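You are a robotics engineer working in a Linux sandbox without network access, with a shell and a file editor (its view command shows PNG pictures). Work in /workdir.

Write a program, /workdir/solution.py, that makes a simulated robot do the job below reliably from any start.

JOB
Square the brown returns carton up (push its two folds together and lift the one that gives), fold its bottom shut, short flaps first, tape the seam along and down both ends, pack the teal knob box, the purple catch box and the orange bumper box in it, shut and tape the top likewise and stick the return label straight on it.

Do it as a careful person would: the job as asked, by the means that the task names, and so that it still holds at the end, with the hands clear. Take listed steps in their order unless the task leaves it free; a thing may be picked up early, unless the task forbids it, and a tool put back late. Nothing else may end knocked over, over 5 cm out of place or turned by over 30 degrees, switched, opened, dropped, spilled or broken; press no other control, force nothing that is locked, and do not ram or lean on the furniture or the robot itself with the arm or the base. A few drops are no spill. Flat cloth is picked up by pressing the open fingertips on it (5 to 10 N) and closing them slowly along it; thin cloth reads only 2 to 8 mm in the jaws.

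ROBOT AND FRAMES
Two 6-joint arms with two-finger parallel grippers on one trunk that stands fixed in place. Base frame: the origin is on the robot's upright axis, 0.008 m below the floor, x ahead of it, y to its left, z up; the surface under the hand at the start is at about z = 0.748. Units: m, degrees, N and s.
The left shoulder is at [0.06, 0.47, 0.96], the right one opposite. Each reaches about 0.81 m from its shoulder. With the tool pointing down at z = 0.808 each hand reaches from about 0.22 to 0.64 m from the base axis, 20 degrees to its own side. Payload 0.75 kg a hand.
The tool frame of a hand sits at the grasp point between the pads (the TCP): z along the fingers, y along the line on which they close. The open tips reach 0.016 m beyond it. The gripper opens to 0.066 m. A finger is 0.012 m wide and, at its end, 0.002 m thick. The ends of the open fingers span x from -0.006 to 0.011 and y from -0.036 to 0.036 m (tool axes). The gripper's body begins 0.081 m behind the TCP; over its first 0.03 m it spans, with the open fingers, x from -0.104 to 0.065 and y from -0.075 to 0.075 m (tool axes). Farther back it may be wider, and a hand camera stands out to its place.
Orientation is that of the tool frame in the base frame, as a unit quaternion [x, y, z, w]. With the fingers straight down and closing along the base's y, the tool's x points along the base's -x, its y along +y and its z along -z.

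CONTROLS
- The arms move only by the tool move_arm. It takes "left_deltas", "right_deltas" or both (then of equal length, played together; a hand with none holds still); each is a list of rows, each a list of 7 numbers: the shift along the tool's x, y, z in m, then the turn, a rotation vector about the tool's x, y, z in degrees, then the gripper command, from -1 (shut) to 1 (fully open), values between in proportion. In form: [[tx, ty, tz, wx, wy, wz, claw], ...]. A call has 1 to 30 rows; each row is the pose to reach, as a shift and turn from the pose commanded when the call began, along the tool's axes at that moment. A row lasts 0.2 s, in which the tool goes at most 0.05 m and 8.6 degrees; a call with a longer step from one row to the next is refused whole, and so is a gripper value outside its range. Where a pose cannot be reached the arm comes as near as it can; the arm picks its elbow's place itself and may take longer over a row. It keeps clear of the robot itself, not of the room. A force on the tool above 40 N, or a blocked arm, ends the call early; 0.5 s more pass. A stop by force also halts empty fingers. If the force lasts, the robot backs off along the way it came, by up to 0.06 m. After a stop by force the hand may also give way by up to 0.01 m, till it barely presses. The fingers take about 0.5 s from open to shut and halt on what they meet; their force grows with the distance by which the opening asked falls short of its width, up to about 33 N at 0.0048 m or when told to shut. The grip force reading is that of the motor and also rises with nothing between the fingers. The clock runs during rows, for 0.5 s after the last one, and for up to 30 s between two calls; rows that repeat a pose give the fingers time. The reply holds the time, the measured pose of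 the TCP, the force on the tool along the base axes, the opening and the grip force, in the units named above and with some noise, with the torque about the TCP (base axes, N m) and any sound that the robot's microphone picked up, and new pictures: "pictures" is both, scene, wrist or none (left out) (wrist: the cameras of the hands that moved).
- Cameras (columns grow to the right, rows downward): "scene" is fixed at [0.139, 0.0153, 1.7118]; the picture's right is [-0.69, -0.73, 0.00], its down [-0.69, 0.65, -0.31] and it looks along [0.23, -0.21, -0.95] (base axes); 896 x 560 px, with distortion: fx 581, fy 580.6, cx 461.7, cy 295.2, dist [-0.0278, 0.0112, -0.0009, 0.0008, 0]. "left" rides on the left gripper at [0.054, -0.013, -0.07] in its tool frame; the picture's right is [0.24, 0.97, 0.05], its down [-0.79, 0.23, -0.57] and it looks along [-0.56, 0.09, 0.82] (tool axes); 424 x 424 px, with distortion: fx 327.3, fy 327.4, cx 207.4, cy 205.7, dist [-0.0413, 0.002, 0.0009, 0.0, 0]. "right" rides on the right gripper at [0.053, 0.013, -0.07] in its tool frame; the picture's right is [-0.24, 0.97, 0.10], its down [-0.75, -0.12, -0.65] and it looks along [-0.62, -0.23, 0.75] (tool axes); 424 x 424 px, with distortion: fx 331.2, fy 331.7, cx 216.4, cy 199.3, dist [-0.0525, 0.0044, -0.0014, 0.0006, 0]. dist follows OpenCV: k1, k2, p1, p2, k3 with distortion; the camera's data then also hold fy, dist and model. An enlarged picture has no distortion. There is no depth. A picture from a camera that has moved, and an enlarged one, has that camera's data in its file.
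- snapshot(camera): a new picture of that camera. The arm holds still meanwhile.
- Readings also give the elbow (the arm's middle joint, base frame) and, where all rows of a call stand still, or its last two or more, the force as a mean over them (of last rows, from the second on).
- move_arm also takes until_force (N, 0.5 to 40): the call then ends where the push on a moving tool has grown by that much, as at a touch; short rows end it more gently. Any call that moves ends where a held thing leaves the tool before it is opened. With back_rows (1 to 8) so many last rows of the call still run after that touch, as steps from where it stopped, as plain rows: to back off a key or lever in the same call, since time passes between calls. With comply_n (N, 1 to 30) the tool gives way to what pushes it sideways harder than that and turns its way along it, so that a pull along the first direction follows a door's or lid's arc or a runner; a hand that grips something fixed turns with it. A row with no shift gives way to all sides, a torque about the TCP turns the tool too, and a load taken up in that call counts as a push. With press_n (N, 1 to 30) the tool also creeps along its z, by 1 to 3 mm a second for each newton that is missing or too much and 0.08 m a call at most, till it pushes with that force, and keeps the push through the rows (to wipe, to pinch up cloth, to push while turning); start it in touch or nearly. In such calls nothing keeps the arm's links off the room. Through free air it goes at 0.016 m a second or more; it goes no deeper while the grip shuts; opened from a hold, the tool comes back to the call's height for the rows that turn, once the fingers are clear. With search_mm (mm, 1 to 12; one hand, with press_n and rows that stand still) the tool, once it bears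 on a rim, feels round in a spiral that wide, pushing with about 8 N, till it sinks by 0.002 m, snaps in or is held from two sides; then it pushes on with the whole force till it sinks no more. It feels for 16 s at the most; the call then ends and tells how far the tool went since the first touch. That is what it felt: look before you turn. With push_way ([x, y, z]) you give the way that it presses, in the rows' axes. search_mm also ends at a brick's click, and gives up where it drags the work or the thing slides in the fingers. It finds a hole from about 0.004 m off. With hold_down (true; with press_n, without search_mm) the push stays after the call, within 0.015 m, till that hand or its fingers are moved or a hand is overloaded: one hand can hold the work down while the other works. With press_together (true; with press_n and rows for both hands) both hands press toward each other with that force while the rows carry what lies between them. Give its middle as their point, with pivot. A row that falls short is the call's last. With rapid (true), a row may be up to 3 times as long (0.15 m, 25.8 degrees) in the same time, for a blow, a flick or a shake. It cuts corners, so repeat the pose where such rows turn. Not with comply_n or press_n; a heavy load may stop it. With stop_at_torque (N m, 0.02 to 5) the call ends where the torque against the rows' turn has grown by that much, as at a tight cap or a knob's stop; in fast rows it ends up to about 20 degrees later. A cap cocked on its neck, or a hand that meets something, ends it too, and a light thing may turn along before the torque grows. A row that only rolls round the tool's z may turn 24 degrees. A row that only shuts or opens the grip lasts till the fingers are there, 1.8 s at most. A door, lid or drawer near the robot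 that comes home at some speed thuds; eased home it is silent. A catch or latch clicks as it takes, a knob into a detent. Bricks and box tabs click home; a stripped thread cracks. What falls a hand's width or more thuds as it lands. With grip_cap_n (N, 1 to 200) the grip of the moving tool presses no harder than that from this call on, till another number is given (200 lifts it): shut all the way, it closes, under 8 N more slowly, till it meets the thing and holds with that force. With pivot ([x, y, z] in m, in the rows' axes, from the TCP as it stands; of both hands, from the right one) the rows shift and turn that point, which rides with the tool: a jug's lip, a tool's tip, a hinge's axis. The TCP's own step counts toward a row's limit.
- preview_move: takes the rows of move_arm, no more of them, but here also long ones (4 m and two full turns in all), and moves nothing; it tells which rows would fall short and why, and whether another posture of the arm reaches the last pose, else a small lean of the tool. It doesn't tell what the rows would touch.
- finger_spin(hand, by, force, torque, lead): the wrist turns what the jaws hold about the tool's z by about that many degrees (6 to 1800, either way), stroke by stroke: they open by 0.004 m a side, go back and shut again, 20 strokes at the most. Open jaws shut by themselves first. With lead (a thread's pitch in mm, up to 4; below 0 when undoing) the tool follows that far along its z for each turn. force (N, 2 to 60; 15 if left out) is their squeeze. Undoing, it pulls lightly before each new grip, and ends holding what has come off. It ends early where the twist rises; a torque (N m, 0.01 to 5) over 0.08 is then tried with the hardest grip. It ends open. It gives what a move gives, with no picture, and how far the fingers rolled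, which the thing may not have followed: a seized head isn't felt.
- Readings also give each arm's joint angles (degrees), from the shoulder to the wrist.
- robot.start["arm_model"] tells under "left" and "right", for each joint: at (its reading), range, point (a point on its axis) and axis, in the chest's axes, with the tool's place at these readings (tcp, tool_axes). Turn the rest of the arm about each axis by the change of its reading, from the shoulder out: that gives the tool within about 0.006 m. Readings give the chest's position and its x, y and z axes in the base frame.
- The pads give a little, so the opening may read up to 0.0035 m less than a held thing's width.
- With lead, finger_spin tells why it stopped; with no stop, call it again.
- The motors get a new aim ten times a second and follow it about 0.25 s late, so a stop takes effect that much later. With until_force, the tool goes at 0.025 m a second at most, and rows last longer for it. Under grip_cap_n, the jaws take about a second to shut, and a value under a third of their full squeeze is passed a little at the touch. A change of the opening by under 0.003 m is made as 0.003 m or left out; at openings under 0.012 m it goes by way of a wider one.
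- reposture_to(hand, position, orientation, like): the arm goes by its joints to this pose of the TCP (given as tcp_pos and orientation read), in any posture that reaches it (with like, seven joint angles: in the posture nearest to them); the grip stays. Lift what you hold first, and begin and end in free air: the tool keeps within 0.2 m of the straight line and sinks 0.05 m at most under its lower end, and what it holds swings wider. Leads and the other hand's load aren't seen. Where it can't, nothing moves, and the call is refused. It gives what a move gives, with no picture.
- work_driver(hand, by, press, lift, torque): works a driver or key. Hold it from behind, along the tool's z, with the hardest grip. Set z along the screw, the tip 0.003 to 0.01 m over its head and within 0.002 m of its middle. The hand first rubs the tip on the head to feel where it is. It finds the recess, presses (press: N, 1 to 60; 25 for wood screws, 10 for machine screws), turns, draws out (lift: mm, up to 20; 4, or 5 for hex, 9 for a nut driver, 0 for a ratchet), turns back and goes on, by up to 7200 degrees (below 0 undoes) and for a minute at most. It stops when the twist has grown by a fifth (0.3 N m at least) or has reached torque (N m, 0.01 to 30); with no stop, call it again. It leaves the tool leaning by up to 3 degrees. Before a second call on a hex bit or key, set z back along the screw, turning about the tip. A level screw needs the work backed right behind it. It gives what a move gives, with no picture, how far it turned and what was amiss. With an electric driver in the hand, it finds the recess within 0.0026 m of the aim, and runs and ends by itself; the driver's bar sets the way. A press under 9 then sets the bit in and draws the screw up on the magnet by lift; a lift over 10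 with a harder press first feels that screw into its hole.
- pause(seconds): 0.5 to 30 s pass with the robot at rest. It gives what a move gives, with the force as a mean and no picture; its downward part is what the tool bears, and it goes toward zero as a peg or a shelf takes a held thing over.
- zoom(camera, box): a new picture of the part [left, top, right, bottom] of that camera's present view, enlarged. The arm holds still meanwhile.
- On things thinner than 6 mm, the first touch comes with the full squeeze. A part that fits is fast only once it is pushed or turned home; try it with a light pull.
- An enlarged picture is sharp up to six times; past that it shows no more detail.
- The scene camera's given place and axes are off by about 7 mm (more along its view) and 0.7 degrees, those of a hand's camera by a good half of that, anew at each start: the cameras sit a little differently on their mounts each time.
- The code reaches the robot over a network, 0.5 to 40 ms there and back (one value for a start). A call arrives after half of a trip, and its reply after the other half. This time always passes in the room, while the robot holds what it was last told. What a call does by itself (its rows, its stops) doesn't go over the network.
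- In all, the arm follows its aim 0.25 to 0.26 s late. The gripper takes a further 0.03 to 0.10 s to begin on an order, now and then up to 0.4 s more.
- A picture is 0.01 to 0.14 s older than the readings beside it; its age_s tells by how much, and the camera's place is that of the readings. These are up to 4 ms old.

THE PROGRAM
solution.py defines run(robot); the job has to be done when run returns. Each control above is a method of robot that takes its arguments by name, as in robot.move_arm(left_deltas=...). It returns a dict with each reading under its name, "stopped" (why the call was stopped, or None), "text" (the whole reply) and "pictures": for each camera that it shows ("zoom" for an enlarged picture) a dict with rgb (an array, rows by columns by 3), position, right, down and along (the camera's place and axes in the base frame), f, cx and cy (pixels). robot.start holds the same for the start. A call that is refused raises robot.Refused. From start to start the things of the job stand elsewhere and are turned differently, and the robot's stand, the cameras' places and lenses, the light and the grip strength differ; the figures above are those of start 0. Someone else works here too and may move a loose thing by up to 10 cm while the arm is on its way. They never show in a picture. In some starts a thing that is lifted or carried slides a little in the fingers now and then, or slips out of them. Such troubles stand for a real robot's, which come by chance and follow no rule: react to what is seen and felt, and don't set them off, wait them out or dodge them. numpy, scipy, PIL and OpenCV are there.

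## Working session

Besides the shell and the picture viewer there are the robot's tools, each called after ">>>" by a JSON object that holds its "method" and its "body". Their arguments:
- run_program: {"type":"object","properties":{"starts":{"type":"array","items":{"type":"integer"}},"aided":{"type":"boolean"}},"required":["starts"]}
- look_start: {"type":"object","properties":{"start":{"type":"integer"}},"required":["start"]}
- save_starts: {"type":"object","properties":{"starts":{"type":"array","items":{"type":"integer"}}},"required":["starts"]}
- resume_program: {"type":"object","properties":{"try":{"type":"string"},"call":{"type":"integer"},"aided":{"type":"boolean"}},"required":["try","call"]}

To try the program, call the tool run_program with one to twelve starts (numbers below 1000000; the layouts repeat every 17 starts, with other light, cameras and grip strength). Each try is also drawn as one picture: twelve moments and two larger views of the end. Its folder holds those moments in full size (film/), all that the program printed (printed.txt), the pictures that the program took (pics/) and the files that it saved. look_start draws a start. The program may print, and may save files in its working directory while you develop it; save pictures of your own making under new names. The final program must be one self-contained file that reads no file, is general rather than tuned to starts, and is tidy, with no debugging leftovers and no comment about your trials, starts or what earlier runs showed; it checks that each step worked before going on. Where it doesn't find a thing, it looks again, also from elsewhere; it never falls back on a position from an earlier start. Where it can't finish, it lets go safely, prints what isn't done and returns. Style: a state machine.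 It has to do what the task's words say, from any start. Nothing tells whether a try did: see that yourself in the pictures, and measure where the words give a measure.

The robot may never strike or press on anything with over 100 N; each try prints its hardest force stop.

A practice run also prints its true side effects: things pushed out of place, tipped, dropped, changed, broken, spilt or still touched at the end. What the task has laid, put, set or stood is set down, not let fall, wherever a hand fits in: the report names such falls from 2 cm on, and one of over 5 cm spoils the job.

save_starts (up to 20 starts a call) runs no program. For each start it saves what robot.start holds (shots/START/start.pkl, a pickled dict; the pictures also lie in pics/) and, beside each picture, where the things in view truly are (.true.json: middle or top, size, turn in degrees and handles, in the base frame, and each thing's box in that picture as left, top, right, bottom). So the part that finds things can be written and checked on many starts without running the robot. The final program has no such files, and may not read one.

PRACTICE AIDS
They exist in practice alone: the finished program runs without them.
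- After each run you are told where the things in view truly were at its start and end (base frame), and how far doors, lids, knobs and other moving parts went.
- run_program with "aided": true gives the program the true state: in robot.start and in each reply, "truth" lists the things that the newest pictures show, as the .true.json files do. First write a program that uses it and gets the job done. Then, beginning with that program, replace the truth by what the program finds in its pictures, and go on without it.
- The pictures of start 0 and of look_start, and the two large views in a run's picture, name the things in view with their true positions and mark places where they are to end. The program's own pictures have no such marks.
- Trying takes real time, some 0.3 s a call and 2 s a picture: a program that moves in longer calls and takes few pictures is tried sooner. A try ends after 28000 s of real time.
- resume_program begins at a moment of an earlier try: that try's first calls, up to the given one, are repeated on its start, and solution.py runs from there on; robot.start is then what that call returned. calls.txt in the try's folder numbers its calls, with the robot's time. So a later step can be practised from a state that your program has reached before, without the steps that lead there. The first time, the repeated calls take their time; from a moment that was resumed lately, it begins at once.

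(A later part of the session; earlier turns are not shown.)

```bash
cd /workdir && cat src/p8*.py
```

```text
# ---------------------------------------------------------------- moving and packing the boxes

# A hold on a box: the hand's azimuth from the box's length, its pitch and its lean to the side.
TABLE_HOLDS = [(end, pitch, sway) for sway in (0, 9, -9, 16, -16) for pitch in (90, 80, 70, 55) for end in (0, 180)]
PACKING_HOLDS = [(0, 65, 0), (180, 65, 0)]
PICKS = [(hand, hold) for hold in TABLE_HOLDS for hand in HANDS]
DRAGGING_STYLES = [(65, 0), (80, 0), (52, 0), (52, 45), (52, -45), (42, 0), (34, 0)]  # the hand's pitch and roll
PACKED_END = 0.048  # along the carton; a box beyond it would keep the far flap from being creased
FINGER_ROOM = 0.007  # between two packed boxes
BOX_LIFT = 0.048  # that takes a box clear of the others
HAND_ROOM = 0.05  # between the carton and a box, for that to be picked up


def box_waypoint(box, hold, params=None):
    """The open hand astride a box, a little beyond its middle if it leans."""
    body, = box.model(box.params if params is None else params).slabs
    end, pitch, sway = hold
    local = (body.half[0] - 0.032) * (pitch < 70) * heading(end) + (body.half[2] - 0.015) * Z
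    return Waypoint(body.centre + body.axes @ local, body.axes @ aim(end, pitch) @ turn(0, sway), OPEN)


def box_path(box, hold, height, params=None, claw=OPEN):
    astride = box_waypoint(box, hold, params)._replace(claw=claw)
    return [moved(astride, height * Z), moved(astride, 0.03 * Z), astride]


def hold_ease(mover, hand, box, hold, params=None):
    astride = box_waypoint(box, hold, params)
    return min(mover.ease(hand, [astride], (box.name, TABLE, FLAT, "unknown")) + 0.3,
               mover.ease(hand, [moved(astride, 0.02 * Z), moved(astride, 0.08 * Z)], (box.name,)))


def packing_hold(mover, box, params=None):
    """The right hand's easiest hold for packing a box, and how easy it is."""
    return easiest(PACKING_HOLDS, lambda hold: hold_ease(mover, RIGHT, box, hold, params))


def pick_box(bench, hand, box, choose_hold):
    """Grips a box and lifts it just clear of the others."""
    mover = bench.mover
    bench.approach(box.name, lambda: {hand: box_path(box, choose_hold(), 0.06)})
    hold = choose_hold()
    require(hold_ease(mover, hand, box, hold) > -0.1, f"the {box.name} has come to lie out of the {hand} hand's reach")
    astride, (body,) = box_waypoint(box, hold), box.slabs
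    mover.travel(**{hand: box_path(box, hold, 0.06)})
    mover.go(0.05, 2, **{hand: [moved(astride, 0.03 * Z), astride]})
    LOG("  astride", mover.error(hand))
    require(mover.error(hand)[2] < 0.01, f"the fingers have come down on the {box.name}")
    mover.grip(hand, SHUT, 6, grip_cap_n=14)
    centres = body.centre + np.outer((-0.6, 0, 0.6), body.half[0] * body.axes[:, 0])
    local = (centres - astride.place) @ astride.axes
    box.hold = hold
    bench.lift(hand, Cargo(box.name, 2 * body.half[1], 1, np.c_[local, [0.03] * 3], local[1]), BOX_LIFT)


def set_box_down(bench, hand, box, params):
    """Lowers the held box to where `params` have it, and rises clear of it."""
    mover = bench.mover
    down = box_waypoint(box, box.hold, params)._replace(claw=SHUT)
    mover.check_hold(hand)
    mover.go(0.06, 2, **{hand: [moved(down, BOX_LIFT * Z), down]})
    TRACE(mover, bench, True, down.place)
    require(mover.error(hand)[2] < 0.017, f"the {box.name} has come down on something")
    if mover.error(hand)[2] > 0.006:
        mover.shift(0.04, **{hand: -0.6 * mover.error(hand) * Z})
    mover.check_hold(hand)
    mover.grip(hand, claw_for(mover.opening(hand) + 0.006), 3, grip_cap_n=200)
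    mover.arms[hand].cargo, box.params = EMPTY, params
    bench.note(box.name)
    mover.shift(0.08, **{hand: BOX_LIFT * Z})


def box_room(bench, box, params):
    """Rates the room that a box would have at a place, which is to be on the job's own part of the table."""
    neighbours = bench.others(box.name, GUN) + [grown(slab, 0.04) for slab in bench.mover.obstacles[GUN]]
    origin, axes = pose_of(params)
    points = origin + level_grid((-1, -1), (1.1, 1.1), 0, 0.4).reshape(-1, 3) * box.slabs[0].half @ axes.T
    inside = min(cv2.pointPolygonTest(bench.own_area, (float(x), float(y)), True) for x, y, _ in points[::5])
    return min(1 + inside / 0.03, (points[:, 0].min() - bench.edge) / 0.01,
               min(distance_to(slab, np.vstack([points, points + 0.075 * Z])).min() for slab in neighbours) / 0.012)


def best_pick(mover, box, params=None, picks=PICKS):
    """The easiest hand and hold for picking a box up or setting it down, and how easy that is."""
    return easiest(picks, lambda pick: hold_ease(mover, pick[0], box, pick[1], params))


def draw_in(bench, box):
    """Fingertips press on a box that no hand can get astride of, and slide it to where one can."""
    mover = bench.mover

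    def free_way(by):
        points = box.outline.points + np.linspace(0.01 * unit(by), by, 6)[:, None]
        return min(0.2 + min(distance_to(slab, points).min() for slab in bench.others(box.name)) / 0.012,
                   box_room(bench, box, slid(box.params, by)))

    def best_drag(by):
        body, = box.slabs
        tops = [body.centre + body.axes @ (body.half * (end, 0, 1)) for end in (0, 0.5, -0.5)]
        return easiest(((hand, drag_path(Waypoint(top, aim(bearing(hand, top), pitch, roll), SHUT, -5 * Z), by))
                        for top in tops for pitch, roll in DRAGGING_STYLES for hand in HANDS),
                       lambda drag: mover.ease(*drag, (box.name,)))

    def plan():
        shifts = (length * heading(way) for length in np.arange(0.03, 0.2, 0.02) for way in range(0, 360, 15))
        by, ease = easiest(shifts, free_way, lambda by: best_pick(mover, box, slid(box.params, by))[1],
                           lambda by: best_drag(by)[1])
        LOG("draw", box.name, by, ease, [best_drag(by)[0][0]])
        require(ease > 0, f"the {box.name} lies out of reach")
        return dict([best_drag(by)[0]])

    (hand, path), = bench.approach(box.name, plan).items()
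    mover.go(0.05, **{hand: path})
    box.params = slid(box.params, path[-1].place - path[0].place)
    bench.note(box.name)
    bench.look(box.name, step_back=True)
    require(best_pick(mover, box)[1] >= 0, f"the {box.name} has not come within reach")


def free_spot(bench, box, wishes):
    """The nearest free spot for a box that all wishes rate as good, the hand to take it there, and how easily."""
    mover = bench.mover
    eases = {(hand, hold): hold_ease(mover, hand, box, hold) for hand, hold in PICKS}
    picks = [pick for pick, ease in eases.items() if ease > min(max(eases.values()) - 0.3, 0.4)]
    spots = level_grid((-0.21, -0.45), (0.28, 0.22), 0, 0.015).reshape(-1, 3)
    moves = sorted(((*spot[:2], by, 0, 0) for spot in spots for by in range(-90, 91, 30)),
                   key=lambda move: math.hypot(move[0], move[1], move[2] / 2000))
    goal, ease = easiest((box.params + move for move in moves), functools.partial(box_room, bench, box), wishes[0],
                         lambda params: best_pick(mover, box, params, picks)[1], *wishes[1:])
    return goal, best_pick(mover, box, goal, picks)[0][0], ease


def shift_box(bench, box, wishes, least_ease=0.1):
    """Moves a box to the nearest free spot that all wishes rate as good; returns whether there is one."""
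    mover = bench.mover
    if best_pick(mover, box)[1] < 0:
        draw_in(bench, box)
    goal, hand, ease = free_spot(bench, box, wishes)
    LOG("shift", box.name, goal - box.params, ease, [hand])
    if ease < least_ease:
        return False
    pick_box(bench, hand, box, lambda: easiest(TABLE_HOLDS, lambda hold: hold_ease(mover, hand, box, hold),
                                               lambda hold: hold_ease(mover, hand, box, hold, goal))[0])
    mover.travel(**{hand: box_path(box, box.hold, BOX_LIFT, goal, SHUT)})
    set_box_down(bench, hand, box, goal)
    return True


def set_aside(bench, box, aside):
    """Moves a box to a spot that `aside` rates as good and that a hand gets at when the carton is to be packed."""
    later = copy.copy(bench.mover)
    later.obstacles = {**bench.mover.obstacles, CARTON: [work_spot(bench, UPRIGHT).footprint(0.01, 0.13)]}
    wishes = [aside, lambda params: best_pick(later, box, params, PICKS[:16])[1] + 0.1]
    if not shift_box(bench, box, wishes):
        handed_on = shift_box(bench, box, [lambda params: packing_hold(bench.mover, box, params)[1]])
        require(handed_on and shift_box(bench, box, wishes), f"there is no free spot for the {box.name}")


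def clear_boxes(bench, slabs, names=BOXES):
    """Moves every box named that reaches into the slabs out of them, if possible to either side of the work."""
    for name in names:
        box = bench.things[name]

        def aside(params):
            gap = min(distance_to(slab, box.model(params).points).min() for slab in slabs)
            return min(0.3 + gap / 0.02, 0.36 + gap / 0.05, 0.4 if -0.37 < params[1] < -0.04 else 1)

        if name in bench.mover.obstacles and aside(box.params) < 0.3:
            set_aside(bench, box, aside)


def put_box_back(bench, hand):
    box = bench.things[bench.mover.arms[hand].cargo.name]
    bench.mover.travel(**{hand: box_path(box, box.hold, BOX_LIFT, claw=SHUT)})
    set_box_down(bench, hand, box, box.params)


def slot_for(bench, box, aside=1):
    """The held box in the carton: the first two lie across its floor, `aside` of the middle, the third on them."""
    carton = bench.things[CARTON]
    teal, purple = (bench.things[name].slabs[0].half for name in (TEAL, PURPLE))
    along, up = {TEAL: (PACKED_END - teal[1], 0.003),
                 PURPLE: (PACKED_END - 2 * teal[1] - FINGER_ROOM - purple[1], 0.007),
                 ORANGE: (-0.002, 2 * teal[2] + 0.003)}[box.name]
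    middle = carton.top(aside * along, HALF_WIDTH - 0.009 - box.slabs[0].half[0])
    return vec(*middle[:2], carton.yaw + 90 - box.hold[0], bench.table + 2 * BOARD + up, box.params[4])


def entry_path(bench, box):
    """The way of the held box down the carton's middle, where the hand passes between the flaps' edges."""
    carton, slot = bench.things[CARTON], slot_for(bench, box, aside=0)
    down = box_waypoint(box, box.hold, slot)._replace(claw=SHUT)
    to_rim = carton.top(up=FLAP) - pose_of(slot)[0]
    return [moved(down, to_rim + 0.025 * Z), moved(down, to_rim - 0.02 * Z), moved(down, (to_rim[2] - 0.05) * Z),
            moved(down, BOX_LIFT * Z)]


def pack_box(bench, box):
    mover = bench.mover

    def handy(params=None):
        return packing_hold(mover, box, params)[1]

    def inside():
        return distance_to(bench.things[CARTON].footprint(0), box.pose[0]) < 0

    if inside():  # it has slipped out of the fingers there, and lies in the carton unless it is seen beside it
        with contextlib.suppress(Setback):
            bench.look(box.name, step_back=True)
        if inside():
            return
    if handy() < 0.5 and not shift_box(bench, box, [handy], 0.25):
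        later = BOXES[BOXES.index(box.name) + 1:]
        in_the_way = {name: mover.obstacles.pop(name) for name in later}
        body, = box.model(free_spot(bench, box, [handy])[0]).slabs
        mover.obstacles.update(in_the_way)
        clear_boxes(bench, [grown(body, 0.015)], later)
        require(shift_box(bench, box, [handy]), f"there is no free spot for the {box.name}")
    pick_box(bench, RIGHT, box, lambda: packing_hold(mover, box)[0])
    bench.look(CARTON, [LEFT], step_back=True)
    way_in = bench.approach(CARTON, lambda: {RIGHT: entry_path(bench, box)}, [LEFT])[RIGHT]
    mover.go(0.06, 2, right=way_in[:2])
    require(mover.error(RIGHT)[2] < 0.012, f"the {box.name} does not go into the carton")
    mover.go(0.06, right=way_in[2:])
    bench.glance(CARTON, [LEFT])
    set_box_down(bench, RIGHT, box, slot_for(bench, box))
    mover.go(0.08, right=[waypoint._replace(claw=mover.arms[RIGHT].claw) for waypoint in way_in[::-1]])
```

```bash
cd /workdir && cat src/p6*.py
```

```text
# ---------------------------------------------------------------- the opened carton

CARTON, TABLE = "carton", "table"
LYING, BOTTOM_UP, UPRIGHT = 90, 0, 180  # its postures, by its roll about its length
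FAR_END, LEFT_SIDE, NEAR_END, RIGHT_SIDE = SIDES = range(4)  # a quarter turn apart
SHORT_FLAPS, LONG_FLAPS = [FAR_END, NEAR_END], [RIGHT_SIDE, LEFT_SIDE]
END_FACE = HALF_LENGTH + BOARD
TAPE_HALF = vec(END_FACE, 0.024, 0.0003)


class Carton:
    """The opened carton: x, y, yaw, table height, corner angle and its four upper flaps' angles.

    While it lies on a long wall, x and y are those of that wall's middle.
    """

    def __init__(self, posture, params, taped=False):
        self.posture, self.params, self.taped = posture, params, taped
        self.yaw, self.corner, self.flaps = params[2], params[4], params[5:]
        self.along, self.across = heading(self.yaw), heading(self.yaw + 90)
        self.centre, self.axes = pose_of(params)
        if posture == LYING:
            self.axes = self.axes @ turn(0, 90)
            self.centre += BOARD * Z + HALF_WIDTH * self.axes @ heading(self.corner)
        else:
            self.centre += (HALF_HEIGHT + BOARD / 2 + FLAP * (posture == BOTTOM_UP)) * Z

    def with_params(self, params):
        return Carton(self.posture, params, self.taped)

    def with_flaps(self, sides, angle):
        return self.with_params(np.r_[self.params[:5], np.where(np.isin(SIDES, sides), angle, self.flaps)])

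    def part_way(self, other, share):
        """The carton as it is, on a share of the way to another's place."""
        return self.with_params(np.r_[(self.params + share * (other.params - self.params))[:3], self.params[3:]])

    def toward(self, other, share, height):
        """The centre, at a height, and the yaw on a share of the way to another's place."""
        x, y, yaw = self.part_way(other, share).params[:3]
        return vec(x, y, height), yaw

    def top(self, along=0.0, across=0.0, up=0.0):
        """A point, from the middle of the upper face as it is when shut."""
        return self.centre + self.axes @ vec(along, across, up + HALF_HEIGHT + BOARD / 2)

    def footprint(self, spare=0.02, above_centre=0.2):
        """The space that it takes up when standing, with some to spare."""
        return Slab(self.centre, self.axes, vec(END_FACE + spare, HALF_WIDTH + spare, above_centre))

    def hinge(self, side):
        """The middle of an upper flap's crease, and axes whose x points out of the carton."""
        if side in LONG_FLAPS:
            middle, axes, height = HALF_WIDTH * heading(self.corner + 90 * side - 90), turn(2, 90 * side), HALF_HEIGHT
        else:
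            middle, axes = HALF_LENGTH * heading(90 * side), turn(2, self.corner + 90 * side - 90)
            height = HALF_HEIGHT - BOARD
        return self.centre + self.axes @ (middle + axes @ vec(BOARD / 2, 0, height)), self.axes @ axes

    def outline(self):
        parts = [sheet_outline(Slab(self.top(up=0.002), self.axes, TAPE_HALF), (9, 2))] * self.taped
        for side in SIDES:
            hinge, axes = self.hinge(side)
            short = side in SHORT_FLAPS
            length, height, count = (HALF_WIDTH, HALF_HEIGHT - BOARD, 9) if short else (HALF_LENGTH, HALF_HEIGHT, 11)
            flap, bent = vec(BOARD / 2, length - BOARD * short, FLAP / 2), axes @ turn(1, -self.flaps[side])
            wall = Slab(hinge - height * axes[:, 2], axes, vec(BOARD / 2, length, height))
            parts += [slab_outline(wall, (0, count * (self.posture == UPRIGHT), 6)),
                      slab_outline(Slab(hinge + FLAP / 2 * bent[:, 2], bent, flap), (0, count, 7))]
            if self.posture != UPRIGHT:
                parts.append(slab_outline(Slab(hinge - (2 * height + FLAP / 2) * axes[:, 2], axes, flap),
                                          (0, count, 4)))
        return assemble(parts)

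    @property
    def slabs(self):
        return self.outline.slabs

    @property
    def looseness(self):
        """What a mishap may have changed in its shape."""
        if self.taped:
            return {}
        if self.posture == LYING:
            return {"corners": range(15, 125, 5)}
        return {"flaps": np.flatnonzero(self.flaps < FOLDED)}

    def sighted(self, views, others, flaps=(), corners=()):
        """The carton as the views show it, and how well they do (0: not at all).

        The flaps named may be at any angle, and its corner angle any of those given.
        """
        fitter = Fitter(lambda params: self.with_params(params).outline, views, others)
        leeway = vec(0.01, 0.01, 4, 0, 3, *[3 * (self.posture != LYING and not self.taped)] * 4)

        def swept(params, index, values):
            return fitter.search([np.r_[params[:index], value, params[index + 1:]] for value in values], blur=0.002)[0]

        def settled(params):
            for side in flaps:
                params = swept(params, 5 + side, range(-12, 115, 3))
            return fitter.refine(params, leeway)

        starts = [np.r_[self.params[:4], corner, self.flaps] for corner in corners or [self.corner]]
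        fit = settled(fitter.locate(starts, leeway, 0.024, (-3, 0, 3)) if corners
                      else fitter.refine(self.params, leeway))
        for radius, turns, step in ((0.01, (-3, 0, 3), 0.003), (0.03, (-8, -4, 0, 4, 8), 0.005),
                                    (0.14, range(-36, 37, 4), 0.008)):
            squared = [np.r_[fit[:4], 90, fit[5:]]] * bool(abs(fit[4] - 90) > 5)
            other = fitter.locate([fit, *squared], leeway, radius, turns, step, 2)
            if fitter.support(other) > fitter.support(fit) + fitter.doubt(other):
                fit = settled(other)
        LOG("carton", fit, fitter.support(fit))
        return self.with_params(fit), fitter.support(fit) * (fitter.support(fit) > 0.18)


# ---------------------------------------------------------------- the bench

SURVEY_JOINTS = {
    LEFT: [(-60, 15, 107, 77, 42, 29), (-53, 12, 93, 13, 60, -63), (-40, 9, 110, -44, 31, -23),
           (-14, -10, 139, -84, 29, -105), (-31, 29, 60, -59, 60, -119), (-17, 28, 62, -53, 76, -13),
           (-10, 2, 114, -37, 82, -2)],
    RIGHT: [(22, -23, 142, -52, 29, -72), (51, 25, 97, -82, 75, -54), (41, 18, 89, -9, 61, 67),
            (14, 14, 78, 45, 61, 120), (35, 24, 72, 16, 67, 33), (5, 20, 81, 59, 87, -2),
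            (10, -30, 150, 78, 39, -5)]}


def block(low, high):
    return Slab((vec(*low) + high) / 2, np.eye(3), (vec(*high) - low) / 2)


def easiest(choices, *ratings):
    """The first choice that is easy by all ratings, else the first that is about the easiest; and its worst rating."""
    best, best_ease = None, -np.inf
    for choice in choices:
        ease, to_beat = np.inf, best_ease + 0.04
        for rate in ratings:
            if ease > to_beat:
                ease = min(ease, rate(choice))
        if ease > to_beat:
            best, best_ease = choice, ease
        if best_ease >= 0.6:
            break
    return best, best_ease


def alike(params, other, leeway=1):
    """Whether two places of a thing are much the same."""
    return np.linalg.norm((params - other)[:3] / (0.02, 0.02, 10)) < leeway


def bearing(hand, point):
    """The azimuth of a point from a hand's shoulder."""
    return azimuth_of(point - SHOULDER[hand])


class Bench:
    """What is known of the table and the things on it, and the looking that keeps it true."""

    def __init__(self, mover):
        self.mover, self.eyes = mover, Eyes(mover)
        self.things = things_of_the_job()
        self.table = self.edge = self.own_area = None
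        self.views = []  # of the latest look
        self.rivals = []  # how else the carton may have ended up, should the present step go wrong
        mover.obstacles["unknown"] = [block((0.1, -1, 0), (1.3, 1, 0.86)), block((0.6, -1, 0), (1.3, 1, 1))]

    def others(self, *names):
        return [slab for other in self.things if other not in names for slab in self.mover.obstacles.get(other, [])]

    def room(self, slabs, names):
        """The least gap between some slabs and the things named."""
        points = np.vstack([self.things[name].outline.points for name in names])
        return min(distance_to(slab, points).min() for slab in slabs)

    def box_ease(self, slabs):
        """Rates a space as easy if no box is in it, else as fairly so, since boxes can be moved."""
        return 0.61 - 0.08 * sum(self.room(slabs, [name]) < 0.002 for name in BOXES)

    def note(self, name, thing=None):
        """Records where a thing now is."""
        self.things[name] = thing or self.things[name]
        self.mover.obstacles[name] = self.things[name].slabs
        if name == CARTON:
            self.mover.obstacles.pop(FLAT, None)

    def survey(self, attempt):
        """Looks at the table from all round, calibrates the arms and cameras and finds the things.

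        Each further attempt adds views from other places to those of the last one.
        """
        views = self.views = self.views[-17:]
        aside = 8 * sin(80 * attempt) * vec(1, 0, 0, 0, 0, 1)
        for pair in zip(*SURVEY_JOINTS.values()):
            self.mover.travel(hold=2, **{h: [Waypoint(*forward(h, aside + q), OPEN)] for h, q in zip(HANDS, pair)})
            views += [self.eyes.wrist(hand) for hand in HANDS]
        self.park()
        views += [self.eyes.scene(vec(0.47, y, 0.75), 0.29) for y in (0.22, -0.1, -0.42)]
        self.table = table_height(self.eyes.calibrate(views))
        DUMP("survey", views)
        for name, thing in self.things.items():
            thing.params = None
            if not thing.find(views, self.table, self.others(name)):
                raise Setback(f"the {name} was not found")
            self.note(name)
        foot, facing = self.things[GUIDE].pose
        self.edge = min(table_edge(views, self.table, self.others(GUN)), foot[0] - 0.33,
                        *(self.things[name].outline.points[:, 0].min() for name in BOXES))
        corners = np.vstack([thing.outline.points[:, :2] for thing in self.things.values()])
        self.own_area = cv2.convexHull(np.vstack([corners, corners * (0, 1) + (self.edge, 0)]).astype(np.float32))
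        border = max(self.things[name].params[1] for name in BOXES) + 0.06
        self.mover.obstacles[TABLE] = [block((0.15, -1, 0), (1.3, 1, self.table))]
        self.mover.obstacles["unknown"] = [
            placed(Slab(LEAFLET.centre - 0.05 * LEAFLET.axes[:, 2], LEAFLET.axes, vec(0.15, 0.25, 0.05)), foot, facing),
            block((0.15, border, 0), (1.3, 1, self.table + 0.03)),
            block(self.things[LABEL].pose[0] + (-0.03, 0.08, 0), (1.3, 1, self.table + 0.08)),
            block(foot + (-0.05, 0.55, 0), (1.3, 1, self.table + 0.27)),
            block((foot[0] + 0.2, -1, 0), (1.3, 1, self.table + 0.3))]

    def park(self, hands=HANDS):
        """Folds arms back to where they hide least of the table from the scene camera."""
        spots = level_grid((0.28, -0.6), (0.76, 0.36), 0.75, 0.05)
        goals = {}
        for hand in hands:
            arm = self.mover.arms[hand]
            choices = [vec(waist * MIRROR[hand][0], -35, 125, 0, 80, 0) for waist in range(0, -121, -20)]
            q = min(choices, key=lambda q: behind_balls(self.eyes.overview.place, spots, *arm.balls(q)).sum())
            if rows_apart(q, arm.q) > 2:
                goals[hand] = [Waypoint(*forward(hand, q), arm.claw, bend=1)]
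        self.mover.travel(**goals)

    def watch(self, target, hands=HANDS, aside=0, facing=Z):
        """Draws hands back to where their cameras show a place on a face and they hardly hide it."""
        around = target + level_grid((-0.12, -0.12), (0.13, 0.13), 0, 0.04)
        goals = {}
        for hand in hands:
            arm = self.mover.arms[hand]

            def cost(waypoint):
                slant = max(0.55 - unit(waypoint.place + waypoint.axes @ CAMERA_PLACE - target) @ facing, 0)
                q = inverse(hand, waypoint.place, waypoint.axes)
                hidden = behind_balls(self.eyes.overview.place, around, *arm.balls(q)).mean()
                rows = abs((q - arm.q) / JOINT_STEP).max()
                return 2 * hidden + 3 * slant + rows / 60 - self.mover.ease(hand, [waypoint])

            choices = []
            for swing, pitch, distance in itertools.product((-35, -15, 5, 25), (36, 48, 60), (0.3, 0.4, 0.5)):
                azimuth = bearing(hand, target) - MIRROR[hand][0] * (swing + aside)
                axes = aim(azimuth, pitch + 34)
                choices.append(Waypoint(target - distance * aim(azimuth, pitch)[:, 2] - axes @ CAMERA_PLACE,
                                        axes, OPEN))
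            if self.mover.ease(hand, best := [min(choices, key=cost)]) > 0:
                goals[hand] = best
        self.mover.travel(hold=2, **goals)

    def middle(self, name):
        thing = self.things[name]
        return thing.top() if name == CARTON else np.mean([slab.centre for slab in thing.slabs], axis=0)

    def glance(self, name, hands, **loose):
        """Whether a thing is found in what the scene camera and some hands' cameras now show."""
        thing = self.things[name]
        views = [self.eyes.scene(self.middle(name), 0.3 if name in (FLAT, CARTON, GUN) else 0.2)]
        self.views = views = views + [self.eyes.wrist(hand) for hand in hands]
        DUMP(name.split()[0], views, thing=thing.params, posture=getattr(thing, "posture", None), taped=getattr(thing, "taped", None), others=self.others(name), loose=loose)
        if name == CARTON:
            thing, support = thing.sighted(views, self.others(name), **loose)
        else:
            support = thing.find(views, self.table, self.others(name))
        if support:
            self.note(name, thing)
        return support > 0

    def look(self, name, hands=HANDS, step_back=False, **loose):
        """Sees where a thing now is; from other places too, where the present views fail or surprise."""
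        known, expected = self.things[name], self.things[name].params
        for attempt in range(step_back, 4):
            if attempt > step_back:
                hands = self.mover.empty(HANDS)
            if attempt:
                self.watch(self.middle(name), hands, (0, 0, -20, 20)[attempt])
            if self.glance(name, hands, **loose) and (attempt or alike(self.things[name].params, expected)):
                return self.things[name]
            known.params = expected
            self.note(name, known)
        raise Setback(f"the {name} was not found")

    def approach(self, name, plan, watching=()):
        """Brings the hands to the start of a plan, made anew as long as the thing is seen to have moved.

        `plan` gives a list of waypoints for each hand; the last such plan is returned.
        A hand that has no part in it is parked, unless it is watching.
        """
        paths = plan()
        for _ in range(4):
            self.park(self.mover.empty(set(HANDS) - {*paths, *watching}))
            self.mover.travel(hold=2, **paths)
            expected, last_paths = self.things[name].params, paths
            found = self.look(name, self.mover.empty([*paths, *watching])).params
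            paths = plan()
            if all(self.mover.arms[hand].ready_for(path) for hand, path in paths.items()):
                return paths
            if alike(found, expected, 0.15):
                return last_paths
        raise Setback(f"the {name} does not stay in one place")

    def find_carton(self):
        """Looks which of its possible postures the carton has after a mishap."""
        guesses = [self.things[CARTON], *self.rivals] if CARTON in self.things else self.rivals
        if not guesses:
            return
        hands, middle = self.mover.empty(HANDS), guesses[-1].centre
        self.watch(middle, hands)
        views = [self.eyes.scene(middle, 0.35), *map(self.eyes.wrist, hands)]
        others = self.others(CARTON, FLAT)
        carton, support = max((guess.sighted(views, others, **guess.looseness) for guess in guesses),
                              key=lambda fit: fit[1])
        flat = self.things[FLAT]
        if guesses[0].posture == LYING and not guesses[0].taped and flat.find(views, self.table, others) > support:
            self.things.pop(CARTON, None)
            self.mover.obstacles.pop(CARTON, None)
            self.note(FLAT)
        else:
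            require(support, "the carton was not found")
            self.note(CARTON, carton)
        self.rivals = []

    def lift(self, hand, cargo, height):
        """Makes sure that a hand has got hold of a thing, and lifts it."""
        self.mover.arms[hand].cargo = cargo
        self.mover.check_hold(hand)
        del self.mover.obstacles[cargo.name]
        start = self.mover.arms[hand].waypoint
        rises = ([moved(start, 0.015 * Z), moved(start, 0.035 * Z + by), moved(start, height * Z + by)]
                 for by in [NOUGHT] + [0.025 * heading(way) for way in range(0, 360, 45) if cargo.name in BOXES])
        self.mover.go(0.08, **{hand: easiest(rises, lambda path: self.mover.ease(hand, path[2:]))[0]})
        self.mover.check_hold(hand)

    def free_hands(self):
        """Sets the carton down, notes what has been dropped, and takes the hands up out of the work."""
        mover = self.mover
        carrying = [hand for hand in HANDS if mover.arms[hand].cargo.name == CARTON and mover.holding(hand)]
        if carrying:
            mover.let_down(carrying)
        for hand, arm in mover.arms.items():
            mover.anchor(hand)
            name = arm.cargo.name
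            if name and not mover.holding(hand):
                if name != CARTON:
                    (place, axes), thing = arm.pose, self.things[name]
                    thing.params = np.r_[(place + axes @ arm.cargo.centre)[:2], thing.params[2:]]
                arm.cargo = EMPTY
                self.note(name)
            if arm.cargo is EMPTY:
                mover.shift(**{hand: 0.008 * Z})
                mover.grip(hand, OPEN if mover.opening(hand) > 0.001 else SHUT, grip_cap_n=200)
        for hand, arm in mover.arms.items():
            backs = [moved(arm.waypoint, 0.005 * Z - by * arm.pose[1][:, 2] * (arm.cargo is EMPTY))
                     for by in (0.05, 0.02)]
            rises = [[back, moved(back, up * Z)] for back in backs for up in (0.01, 0.03, 0.07, 0.12, 0.17)]
            if mover.clearance(hand, arm.q) < SAFE_GAP:
                mover.go(0.08, **{hand: easiest(rises, lambda path: mover.ease(hand, path[1:]))[0]})
```

```bash
cd /workdir && sed -n 1,330p src/p7*.py
```

```text
# ---------------------------------------------------------------- opening the carton

SHEET = Slab(HALF_WIDTH * X, np.eye(3), vec(HALF_WIDTH + HALF_LENGTH, HALF_HEIGHT + FLAP, 0.015))
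# Where the left wall leans out while the creases are bent on: at the least, and with room to spare.
LEFT_OF_SHEET, FAR_LEFT_OF_SHEET = (Slab(-HALF_LENGTH * X, np.eye(3), vec(out, HALF_HEIGHT + FLAP, 0.045))
                                    for out in (0.046, 0.085))
FLAT_CORNER = 2
# Corner angles with the force between the folds; then with the push on the upper fold, along and down.
SQUEEZE = [(2, 3), (2, 19), (6, 21), (14, 23), (30, 13), (45, 9), (60, 7), (72, 6), (80, 6)]
OVERFOLD = [(82, 6, 17), (95, 4, 16), (105, 2.5, 12), (115, 2, 9), (125, 2, 7), (136, 2.5, 6)]
EASE_OFF = [(120, 2, 2), (105, 1.5, 1), (90, 0, 0), (78, 0, 0)]
# Where along its fold a hand pushes, its swing and its pitch; the cramped styles slip more easily.
SQUEEZE_STYLES = {LEFT: list(itertools.product((0, 0.015, -0.015), (0, 15), (52, 56, 45))),
                  RIGHT: list(itertools.product((0, 0.015, -0.01), (0,), (62, 70, 78)))}
CRAMPED_STYLES = {LEFT: [(0, 0, 62), (-0.02, 0, 62)], RIGHT: [(-0.02, 0, 78)]}


def folds(params, corner):
    """The lying carton's low left fold and its right one, at a corner angle."""
    origin, axes = pose_of(params)
    low = origin + axes @ vec(-HALF_LENGTH, 0, BOARD)
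    return low, low + 2 * axes @ vec(HALF_LENGTH + HALF_WIDTH * cos(corner), 0, HALF_WIDTH * sin(corner))


def slid(params, by):
    return np.r_[params[:2] + by[:2], params[2:]]


def squeeze_path(hand, params, start, offset, swing, pitch):
    """Down beside a fold, then against it and along with it as the carton opens from a corner angle."""
    along, across = heading(params[2]), heading(params[2] + 90)
    reach = np.linalg.norm((folds(params, start)[1] - SHOULDER[RIGHT])[:2])
    most = min(MOST_LAG * JOINT_STIFFNESS[0] / reach ** 2, np.interp(start, *zip(*SQUEEZE[3:])))
    path = []
    for corner, force in SQUEEZE:
        corner = max(corner, start)
        low, high = folds(params, corner)
        push = min(force, most) * unit(high - low)
        if hand == LEFT:
            place = low + offset * across - (0.006 + BOARD * sin(corner)) * along - 0.0025 * Z
            path.append(Waypoint(place, aim(params[2] + swing, pitch, -90), SHUT,
                                 0.35 * push * (1, 1, 0) - min(1.5 * force, 7) * Z))
        else:
            axes = aim(params[2] + 180 + swing, np.interp(corner, (10, 80), (pitch, 74)))
            path.append(Waypoint(high + offset * across + 0.003 * axes[:, 0], axes, -0.4, -push))
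    beside = moved(path[0], 0.006 * along if hand == RIGHT else 0.003 * Z - 0.001 * along)
    return [moved(beside, 0.1 * Z), moved(beside, 0.03 * Z), beside] + path


def best_squeeze(mover, params, corner, ignore=()):
    """Paths for both hands with the flat carton at a place, and how easy they are."""
    paths, eases = {}, {}
    for hand in HANDS:
        path = functools.partial(squeeze_path, hand, params, corner)
        best, eases[hand] = easiest(
            SQUEEZE_STYLES[hand] + CRAMPED_STYLES[hand], lambda style: 0.35 if style in CRAMPED_STYLES[hand] else 1,
            lambda style: mover.ease(hand, path(*style)[2::3], (FLAT, CARTON, TABLE, *ignore)))
        paths[hand] = path(*best)
    return paths, min(eases.values())


def opening_room(mover, params):
    """The space on the table that must be free of boxes for the carton to be opened at a place."""
    paths, ease = best_squeeze(mover, params, FLAT_CORNER)
    free_paths, free_ease = best_squeeze(mover, params, FLAT_CORNER, BOXES)
    hand = (paths if ease >= min(free_ease, 0.4) else free_paths)[LEFT][3]
    origin, axes = pose_of(params)
    balls = zip(*arm_balls(LEFT, inverse(LEFT, hand.place, hand.axes), SHUT))
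    return ([placed(slab, origin, axes) for slab in (SHEET, LEFT_OF_SHEET)]
            + [Slab(centre, axes, np.full(3, radius))
               for centre, radius in balls if centre[2] - radius < origin[2] + 0.05])


def place_to_open(bench):
    """The flat carton's parameters at the nearest place where both hands get at its folds."""
    params = bench.things[FLAT].params

    def at(slab, by):
        return [placed(slab, *pose_of(slid(params, by)))]

    def slide_ease(by):
        rooms = [bench.room(at(SHEET, share * by), FIXTURES) for share in (0, 0.5, 1)]
        free = params[0] + by[0] > bench.edge + 0.09 and min(rooms) >= min(rooms[0], 0.006)
        return 1 if free or not by.any() else -9

    def reach_ease(by):
        low, high = folds(slid(params, by), FLAT_CORNER)
        return min(low[0] - 0.2, high[0] - 0.26) / 0.2

    def lean_ease(by):
        return min(bench.room(at(LEFT_OF_SHEET, by), FIXTURES) / 0.01 - 0.7,
                   bench.room(at(FAR_LEFT_OF_SHEET, by), FIXTURES) / 0.15 + 0.55)

    def pinch_ease(by):
        tube, standing = (Carton(posture, np.r_[slid(params, by)[:4], 90, 0, 0, 0, 0])
                          for posture in (LYING, BOTTOM_UP))
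        return easiest(PINCH_STYLES[::3], lambda style: bench.mover.ease(
            style[0], pinch_path(tube, standing, *style[1:])[:4], (FLAT, *BOXES)))[1] + 0.3

    shifts = [length * heading(way) for length in (0.015, 0.03, 0.05, 0.07, 0.1, 0.13) for way in range(270, -90, -20)]
    return slid(params, easiest(
        [NOUGHT] + shifts, reach_ease, slide_ease, lean_ease,
        lambda by: best_squeeze(bench.mover, slid(params, by), FLAT_CORNER, BOXES)[1],
        lambda by: bench.box_ease(opening_room(bench.mover, slid(params, by))), pinch_ease)[0])


def drag_path(down, by):
    """Fingertips come down on a thing as `down` has them, slide it by so much and rise again."""
    by = by - 0.005 * X  # a hand that presses down gives outward
    pulling = down._replace(force=down.force - 0.375 * down.force[2] * unit(by))
    return [moved(down, 0.1 * Z), moved(down, 0.005 * Z), down, pulling, pulling._replace(place=down.place + by),
            moved(down, by), moved(down, by + 0.06 * Z)]


def drag_flat(bench, goal):
    """The open right fingertips press on the flat carton and slide it."""
    mover, flat = bench.mover, bench.things[FLAT]

    def plan():
        origin, axes = flat.pose
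        place = origin + axes @ vec(HALF_WIDTH, 0, FOLD_HEIGHT + BOARD)
        paths = (drag_path(Waypoint(place, aim(bearing(RIGHT, place), pitch), OPEN, -8 * Z), pose_of(goal)[0] - origin)
                 for pitch in (80, 90, 100, 65))
        return {RIGHT: easiest(paths, lambda path: mover.ease(RIGHT, path, (FLAT, TABLE)))[0]}

    mover.go(0.06, **bench.approach(FLAT, plan))
    flat.params = goal
    bench.note(FLAT)


def leave_folds(mover, paths):
    """Lets the carton down again and, if it is flat, holds it there while the left fingertips come out of its fold."""
    mover.go(0.03, **{hand: path[3:4] for hand, path in paths.items()})
    inward = unit(paths[RIGHT][3].force)
    if inward[2] > -0.05:
        press = moved(paths[RIGHT][3], 0.06 * inward + 0.004 * Z)._replace(force=-8 * Z)
        mover.go(0.05, right=[*(moved(paths[RIGHT][2], up * Z - 0.005 * inward) for up in (0, 0.02)),
                              moved(press, 0.02 * Z), press])
        mover.go(0.04, left=[moved(paths[LEFT][2], 0.01 * inward + up * Z) for up in (0, 0.02)])


def pop_open(bench, higher):
    """Pushes the two folds together and lifts the right one until the carton stands nearly square.

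    The right fingertips must meet their fold at just its height, or by so much `higher`.
    """
    mover = bench.mover
    name = CARTON if CARTON in bench.things else FLAT

    def plan():
        params = bench.things[name].params
        ways, ease = best_squeeze(mover, params, params[4] if name == CARTON else FLAT_CORNER)
        LOG("  ease", ease)
        require(ease > -0.2 or name == CARTON, "the hands have no room at the carton's folds")
        return ways

    def go(speed, part):
        mover.go(speed, **{hand: path[part] for hand, path in paths.items()})
        TRACE(mover, bench, True)

    paths = bench.approach(name, plan)
    bench.rivals = [Carton(LYING, np.r_[bench.things[name].params[:4], 88, 0, 0, 0, 0])]
    height = paths[RIGHT][3].place[2] + higher
    for _ in range(4):
        go(0.07, slice(1, 3))
        go(0.02, slice(3, 4))
        miss = mover.true_pose(RIGHT)[0][2] - height
        LOG("  miss", miss)
        if abs(miss) < 0.0008:
            break
        paths[RIGHT][2:5] = [waypoint._replace(place=waypoint.place - 0.8 * miss * Z) for waypoint in paths[RIGHT][2:5]]
        go(0.04, slice(2, 3))
    inward = unit(paths[RIGHT][4].force)
    slack = (mover.error(RIGHT) @ inward) * inward
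    paths[RIGHT][4:8] = [waypoint._replace(place=waypoint.place + slack) for waypoint in paths[RIGHT][4:8]]
    paths[LEFT][4:] = [waypoint._replace(place=waypoint.place + mover.error(LEFT)) for waypoint in paths[LEFT][4:]]
    nearer = []
    for index, speed in enumerate((0.04, 0.006, 0.012, 0.03), 4):
        go(speed, slice(index, index + 1))
        nearer.append(mover.closing_in())
        LOG("  push", mover.push(RIGHT), nearer[-1])
        if mover.push(RIGHT) < 0.25 or nearer[-1] < nearer[0] - 0.005:
            leave_folds(mover, paths)
            raise Setback("the carton has not opened")
    bench.note(CARTON, bench.rivals.pop())
    go(0.05, slice(8, None))
    LOG("  push", mover.push(RIGHT))


def overfold(bench):
    """With the right fingers in the upper fold, bends the creases on so far that they spring back to square."""
    mover = bench.mover
    carton, start = bench.things[CARTON], mover.arms[RIGHT].waypoint

    def held(corner, push, down):
        by = folds(carton.params, corner)[1] - folds(carton.params, SQUEEZE[-1][0])[1]
        return Waypoint(start.place + by, start.axes, start.claw, -push * carton.along - down * Z)

    mover.go(right=[held(*OVERFOLD[0])])
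    mover.go(left=[moved(mover.arms[LEFT].waypoint, up * Z - back * carton.along)
                   for up, back in ((0.01, 0.004), (0.07, 0.03), (0.15, 0.14))])
    TRACE(mover, bench, True)
    for step in OVERFOLD[1:]:
        mover.go(0.05, right=[held(*step)])
        TRACE(mover, bench, step[0] in (105, 136))
    mover.wait(20)
    mover.go(0.05, right=[held(*step) for step in EASE_OFF])
    mover.shift(right=0.05 * Z + 0.02 * carton.along)
    bench.look(CARTON, step_back=True, corners=range(20, 110, 5))


# ---------------------------------------------------------------- carrying and turning it

SLIDE_FORCE, CLAMP_FORCE, CLAMP_OPENING = 6, 10, 0.056
WALL_STYLES = {LEFT: [(azimuth, pitch, sense) for pitch in (50, 30, 15) for azimuth in (-60, -85, -40)
                      for sense in (1, -1)],
               RIGHT: [(azimuth, pitch, sense) for pitch in (35, 45, 25, 60) for azimuth in (90, 115)
                       for sense in (1, -1)]}
TURNING_STYLES = {LEFT: [None], RIGHT: WALL_STYLES[RIGHT]}
PINCH_STYLES = [(hand, slant, sense, on_way) for hand, slants in ((RIGHT, (15, 25, 0, 40, 52)), (LEFT, (-55, -40)))
                for slant in slants for sense in (-1, 1) for on_way in (0.5, 1, 0)]
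SWING_OUT = 0.035  # how far the foot of a carton that is stood up may hang out to its left side


def pinch_path(carton, goal, slant, sense, on_way, side=LEFT_SIDE):
    """The way of a hand that takes the carton by a long flap, lifts it, swings it up if it lies, and sets it down."""
    hinge, axes = carton.hinge(side)
    fingers = carton.axes @ vec(-sin(slant), 0, -cos(slant))
    hand, dipped = (frame(fingers - dip * Z, sense * axes[:, 0]) for dip in (0, 0.3 * (carton.posture == LYING)))
    pinch = hinge + (FLAP - 0.022) * axes[:, 2] - hand @ PAD_MIDDLE
    stations = [(0, carton.centre[2] + 0.055, 0), (on_way / 2, goal.centre[2] + 0.03, 0.05)]
    stations += [(on_way, goal.centre[2] + 0.05, share) for share in (0.1, 0.3, 0.5, 0.7, 0.9)]
    stations += [(1, goal.centre[2] + up, share) for up, share in ((0.045, 0.92), (0.008, 0.95), (0, 1))]
    path = [Waypoint(pinch - back * dipped[:, 2] + up * Z, dipped, 0.2)
            for back, up in ((0.034 / cos(slant), 0.04), (0.034 / cos(slant), -0.004), (0, 0.002))]
    for way, height, share in stations:
        centre, yaw = carton.toward(goal, way, height)
        turned = turn(2, yaw - carton.yaw) @ to_matrix(share * (goal.posture - carton.posture) * carton.along)
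        path.append(Waypoint(centre + turned @ (pinch - carton.centre), turned @ hand, SHUT))
    return path + [moved(path[-1], 0.036 * Z)._replace(claw=0.2)]


def best_pinch(mover, carton, goal, ignore=()):
    sides = [LEFT_SIDE] if carton.posture == LYING else [side for side in LONG_FLAPS if carton.flaps[side] < UNFOLDED]
    (hand, path), ease = easiest(((hand, pinch_path(carton, goal, *style, side))
                                  for hand, *style in PINCH_STYLES for side in sides),
                                 lambda way: mover.ease(*way, (FLAT, CARTON, *ignore)))
    return {hand: path}, ease


def standing_ease(bench, carton):
    """Rates a place for the carton by its distance from the table's edge, the robot and what must stay where it is."""
    back = carton.centre - abs(carton.axes[0]) @ carton.footprint(0).half * X
    return min((carton.centre[0] - bench.edge - 0.08) / 0.04,
               (back - SHOULDER_PLATE.centre - SHOULDER_PLATE.half)[0] / 0.02,
               bench.room([carton.footprint()], FIXTURES) / 0.02)


def nearest_stand(bench, near, posture, yaws, room, *eases):
    """The carton standing at a free place, as near to another (x, y, yaw) as the work there allows.

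    For a place, `yaws` gives the ways to turn it, `room` the slabs that the work takes up and `eases` how easy it is.
    """
    grid = itertools.product(np.arange(0.3, 0.56, 0.015), np.arange(-0.29, -0.05, 0.015))
    spots = [near] + [vec(x, y, yaw) for x, y in grid for yaw in yaws(vec(x, y, 0))]
    spots.sort(key=lambda spot: np.linalg.norm((spot - near) / (1, 1, 500)))
    stand, rating = easiest((Carton(posture, vec(*spot, bench.table, 90, 0, 0, 0, 0)) for spot in spots),
                            functools.partial(standing_ease, bench),
                            lambda carton: bench.box_ease(room(carton)), *eases)
    LOG("spot", stand.params[:3], rating)
    require(rating > 0, "there is no good place for the carton")
    return stand


def next_stand(bench, goal):
    """The goal if one hand can carry the carton there, else a place on the way."""
    def ease(carton, stand):
        swung = stand.with_params(slid(stand.params, SWING_OUT * stand.across * (carton.posture == LYING)))
        return min(best_pinch(bench.mover, carton, stand, BOXES)[1], bench.room([swung.footprint()], FIXTURES) / 0.02)

    carton = bench.things[CARTON]
    LOG("pinch", ease(carton, goal))
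    if ease(carton, goal) > (0.45 if carton.posture == LYING else 0.1):
        return goal
    return nearest_stand(bench, goal.params[:3], goal.posture, lambda _: (-50, -80), lambda stand: [stand.footprint()],
                         functools.partial(ease, carton), lambda stand: ease(stand, goal) + 0.4)


def carry_by_flap(bench, goal):
    """Stands the open carton at a place with one hand; between two, the bare tube would fold up."""
    mover = bench.mover
    (hand, path), = bench.approach(CARTON, lambda: best_pinch(mover, bench.things[CARTON], goal)[0]).items()
    mover.go(0.07, **{hand: path[1:3]})
    mover.grip(hand, SHUT, grip_cap_n=200)
    bench.rivals = [goal.with_params(np.r_[goal.params[:5], bench.things[CARTON].flaps])]
    bench.lift(hand, Cargo(CARTON, BOARD, 0, NO_BALLS), 0.05)
    mover.go(0.1, **{hand: path[3:-1]})
    mover.check_hold(hand)
    mover.grip(hand, path[-1].claw)
    mover.arms[hand].cargo = EMPTY
    bench.note(CARTON, bench.rivals[0])
    mover.go(**{hand: path[-1:]})
    bench.look(CARTON, step_back=True)
    bench.rivals = []


def fingers_on(point, inward, wish, sense):
    """The pose of shut fingers on a face, leaning from `inward` toward the direction wished for.

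    Their tips hold best with the whole edge on the face, so they lean about that edge.
    """
    edge = unit(np.cross(inward, wish))
    along = to_matrix(45 * edge) @ inward
    axes = frame(along, sense * np.cross(along, edge))
    return point - axes @ PAD_MIDDLE, axes


def on_wall(side, centre, yaw, force, azimuth, pitch, sense):
    inward = -heading(yaw + 90 * side)
    depth = END_FACE if side in SHORT_FLAPS else HALF_WIDTH + BOARD
    return Waypoint(*fingers_on(centre - (depth + 0.002) * inward, inward, aim(azimuth, pitch)[:, 2], sense), SHUT,
                    force * inward)


def in_and_out(path):
    """A path on which a hand bears on a wall, with the way up to the wall and away from it."""
    first, last = (moved(waypoint, -0.02 * unit(waypoint.force)) for waypoint in (path[0], path[-1]))
    return [moved(first, 0.07 * Z - 0.02 * unit(path[0].force)), first, moved(path[0], NOUGHT), *path,
            moved(path[-1], NOUGHT), moved(last, 0.01 * Z), moved(last, 0.06 * Z - 0.01 * unit(path[-1].force))]
```

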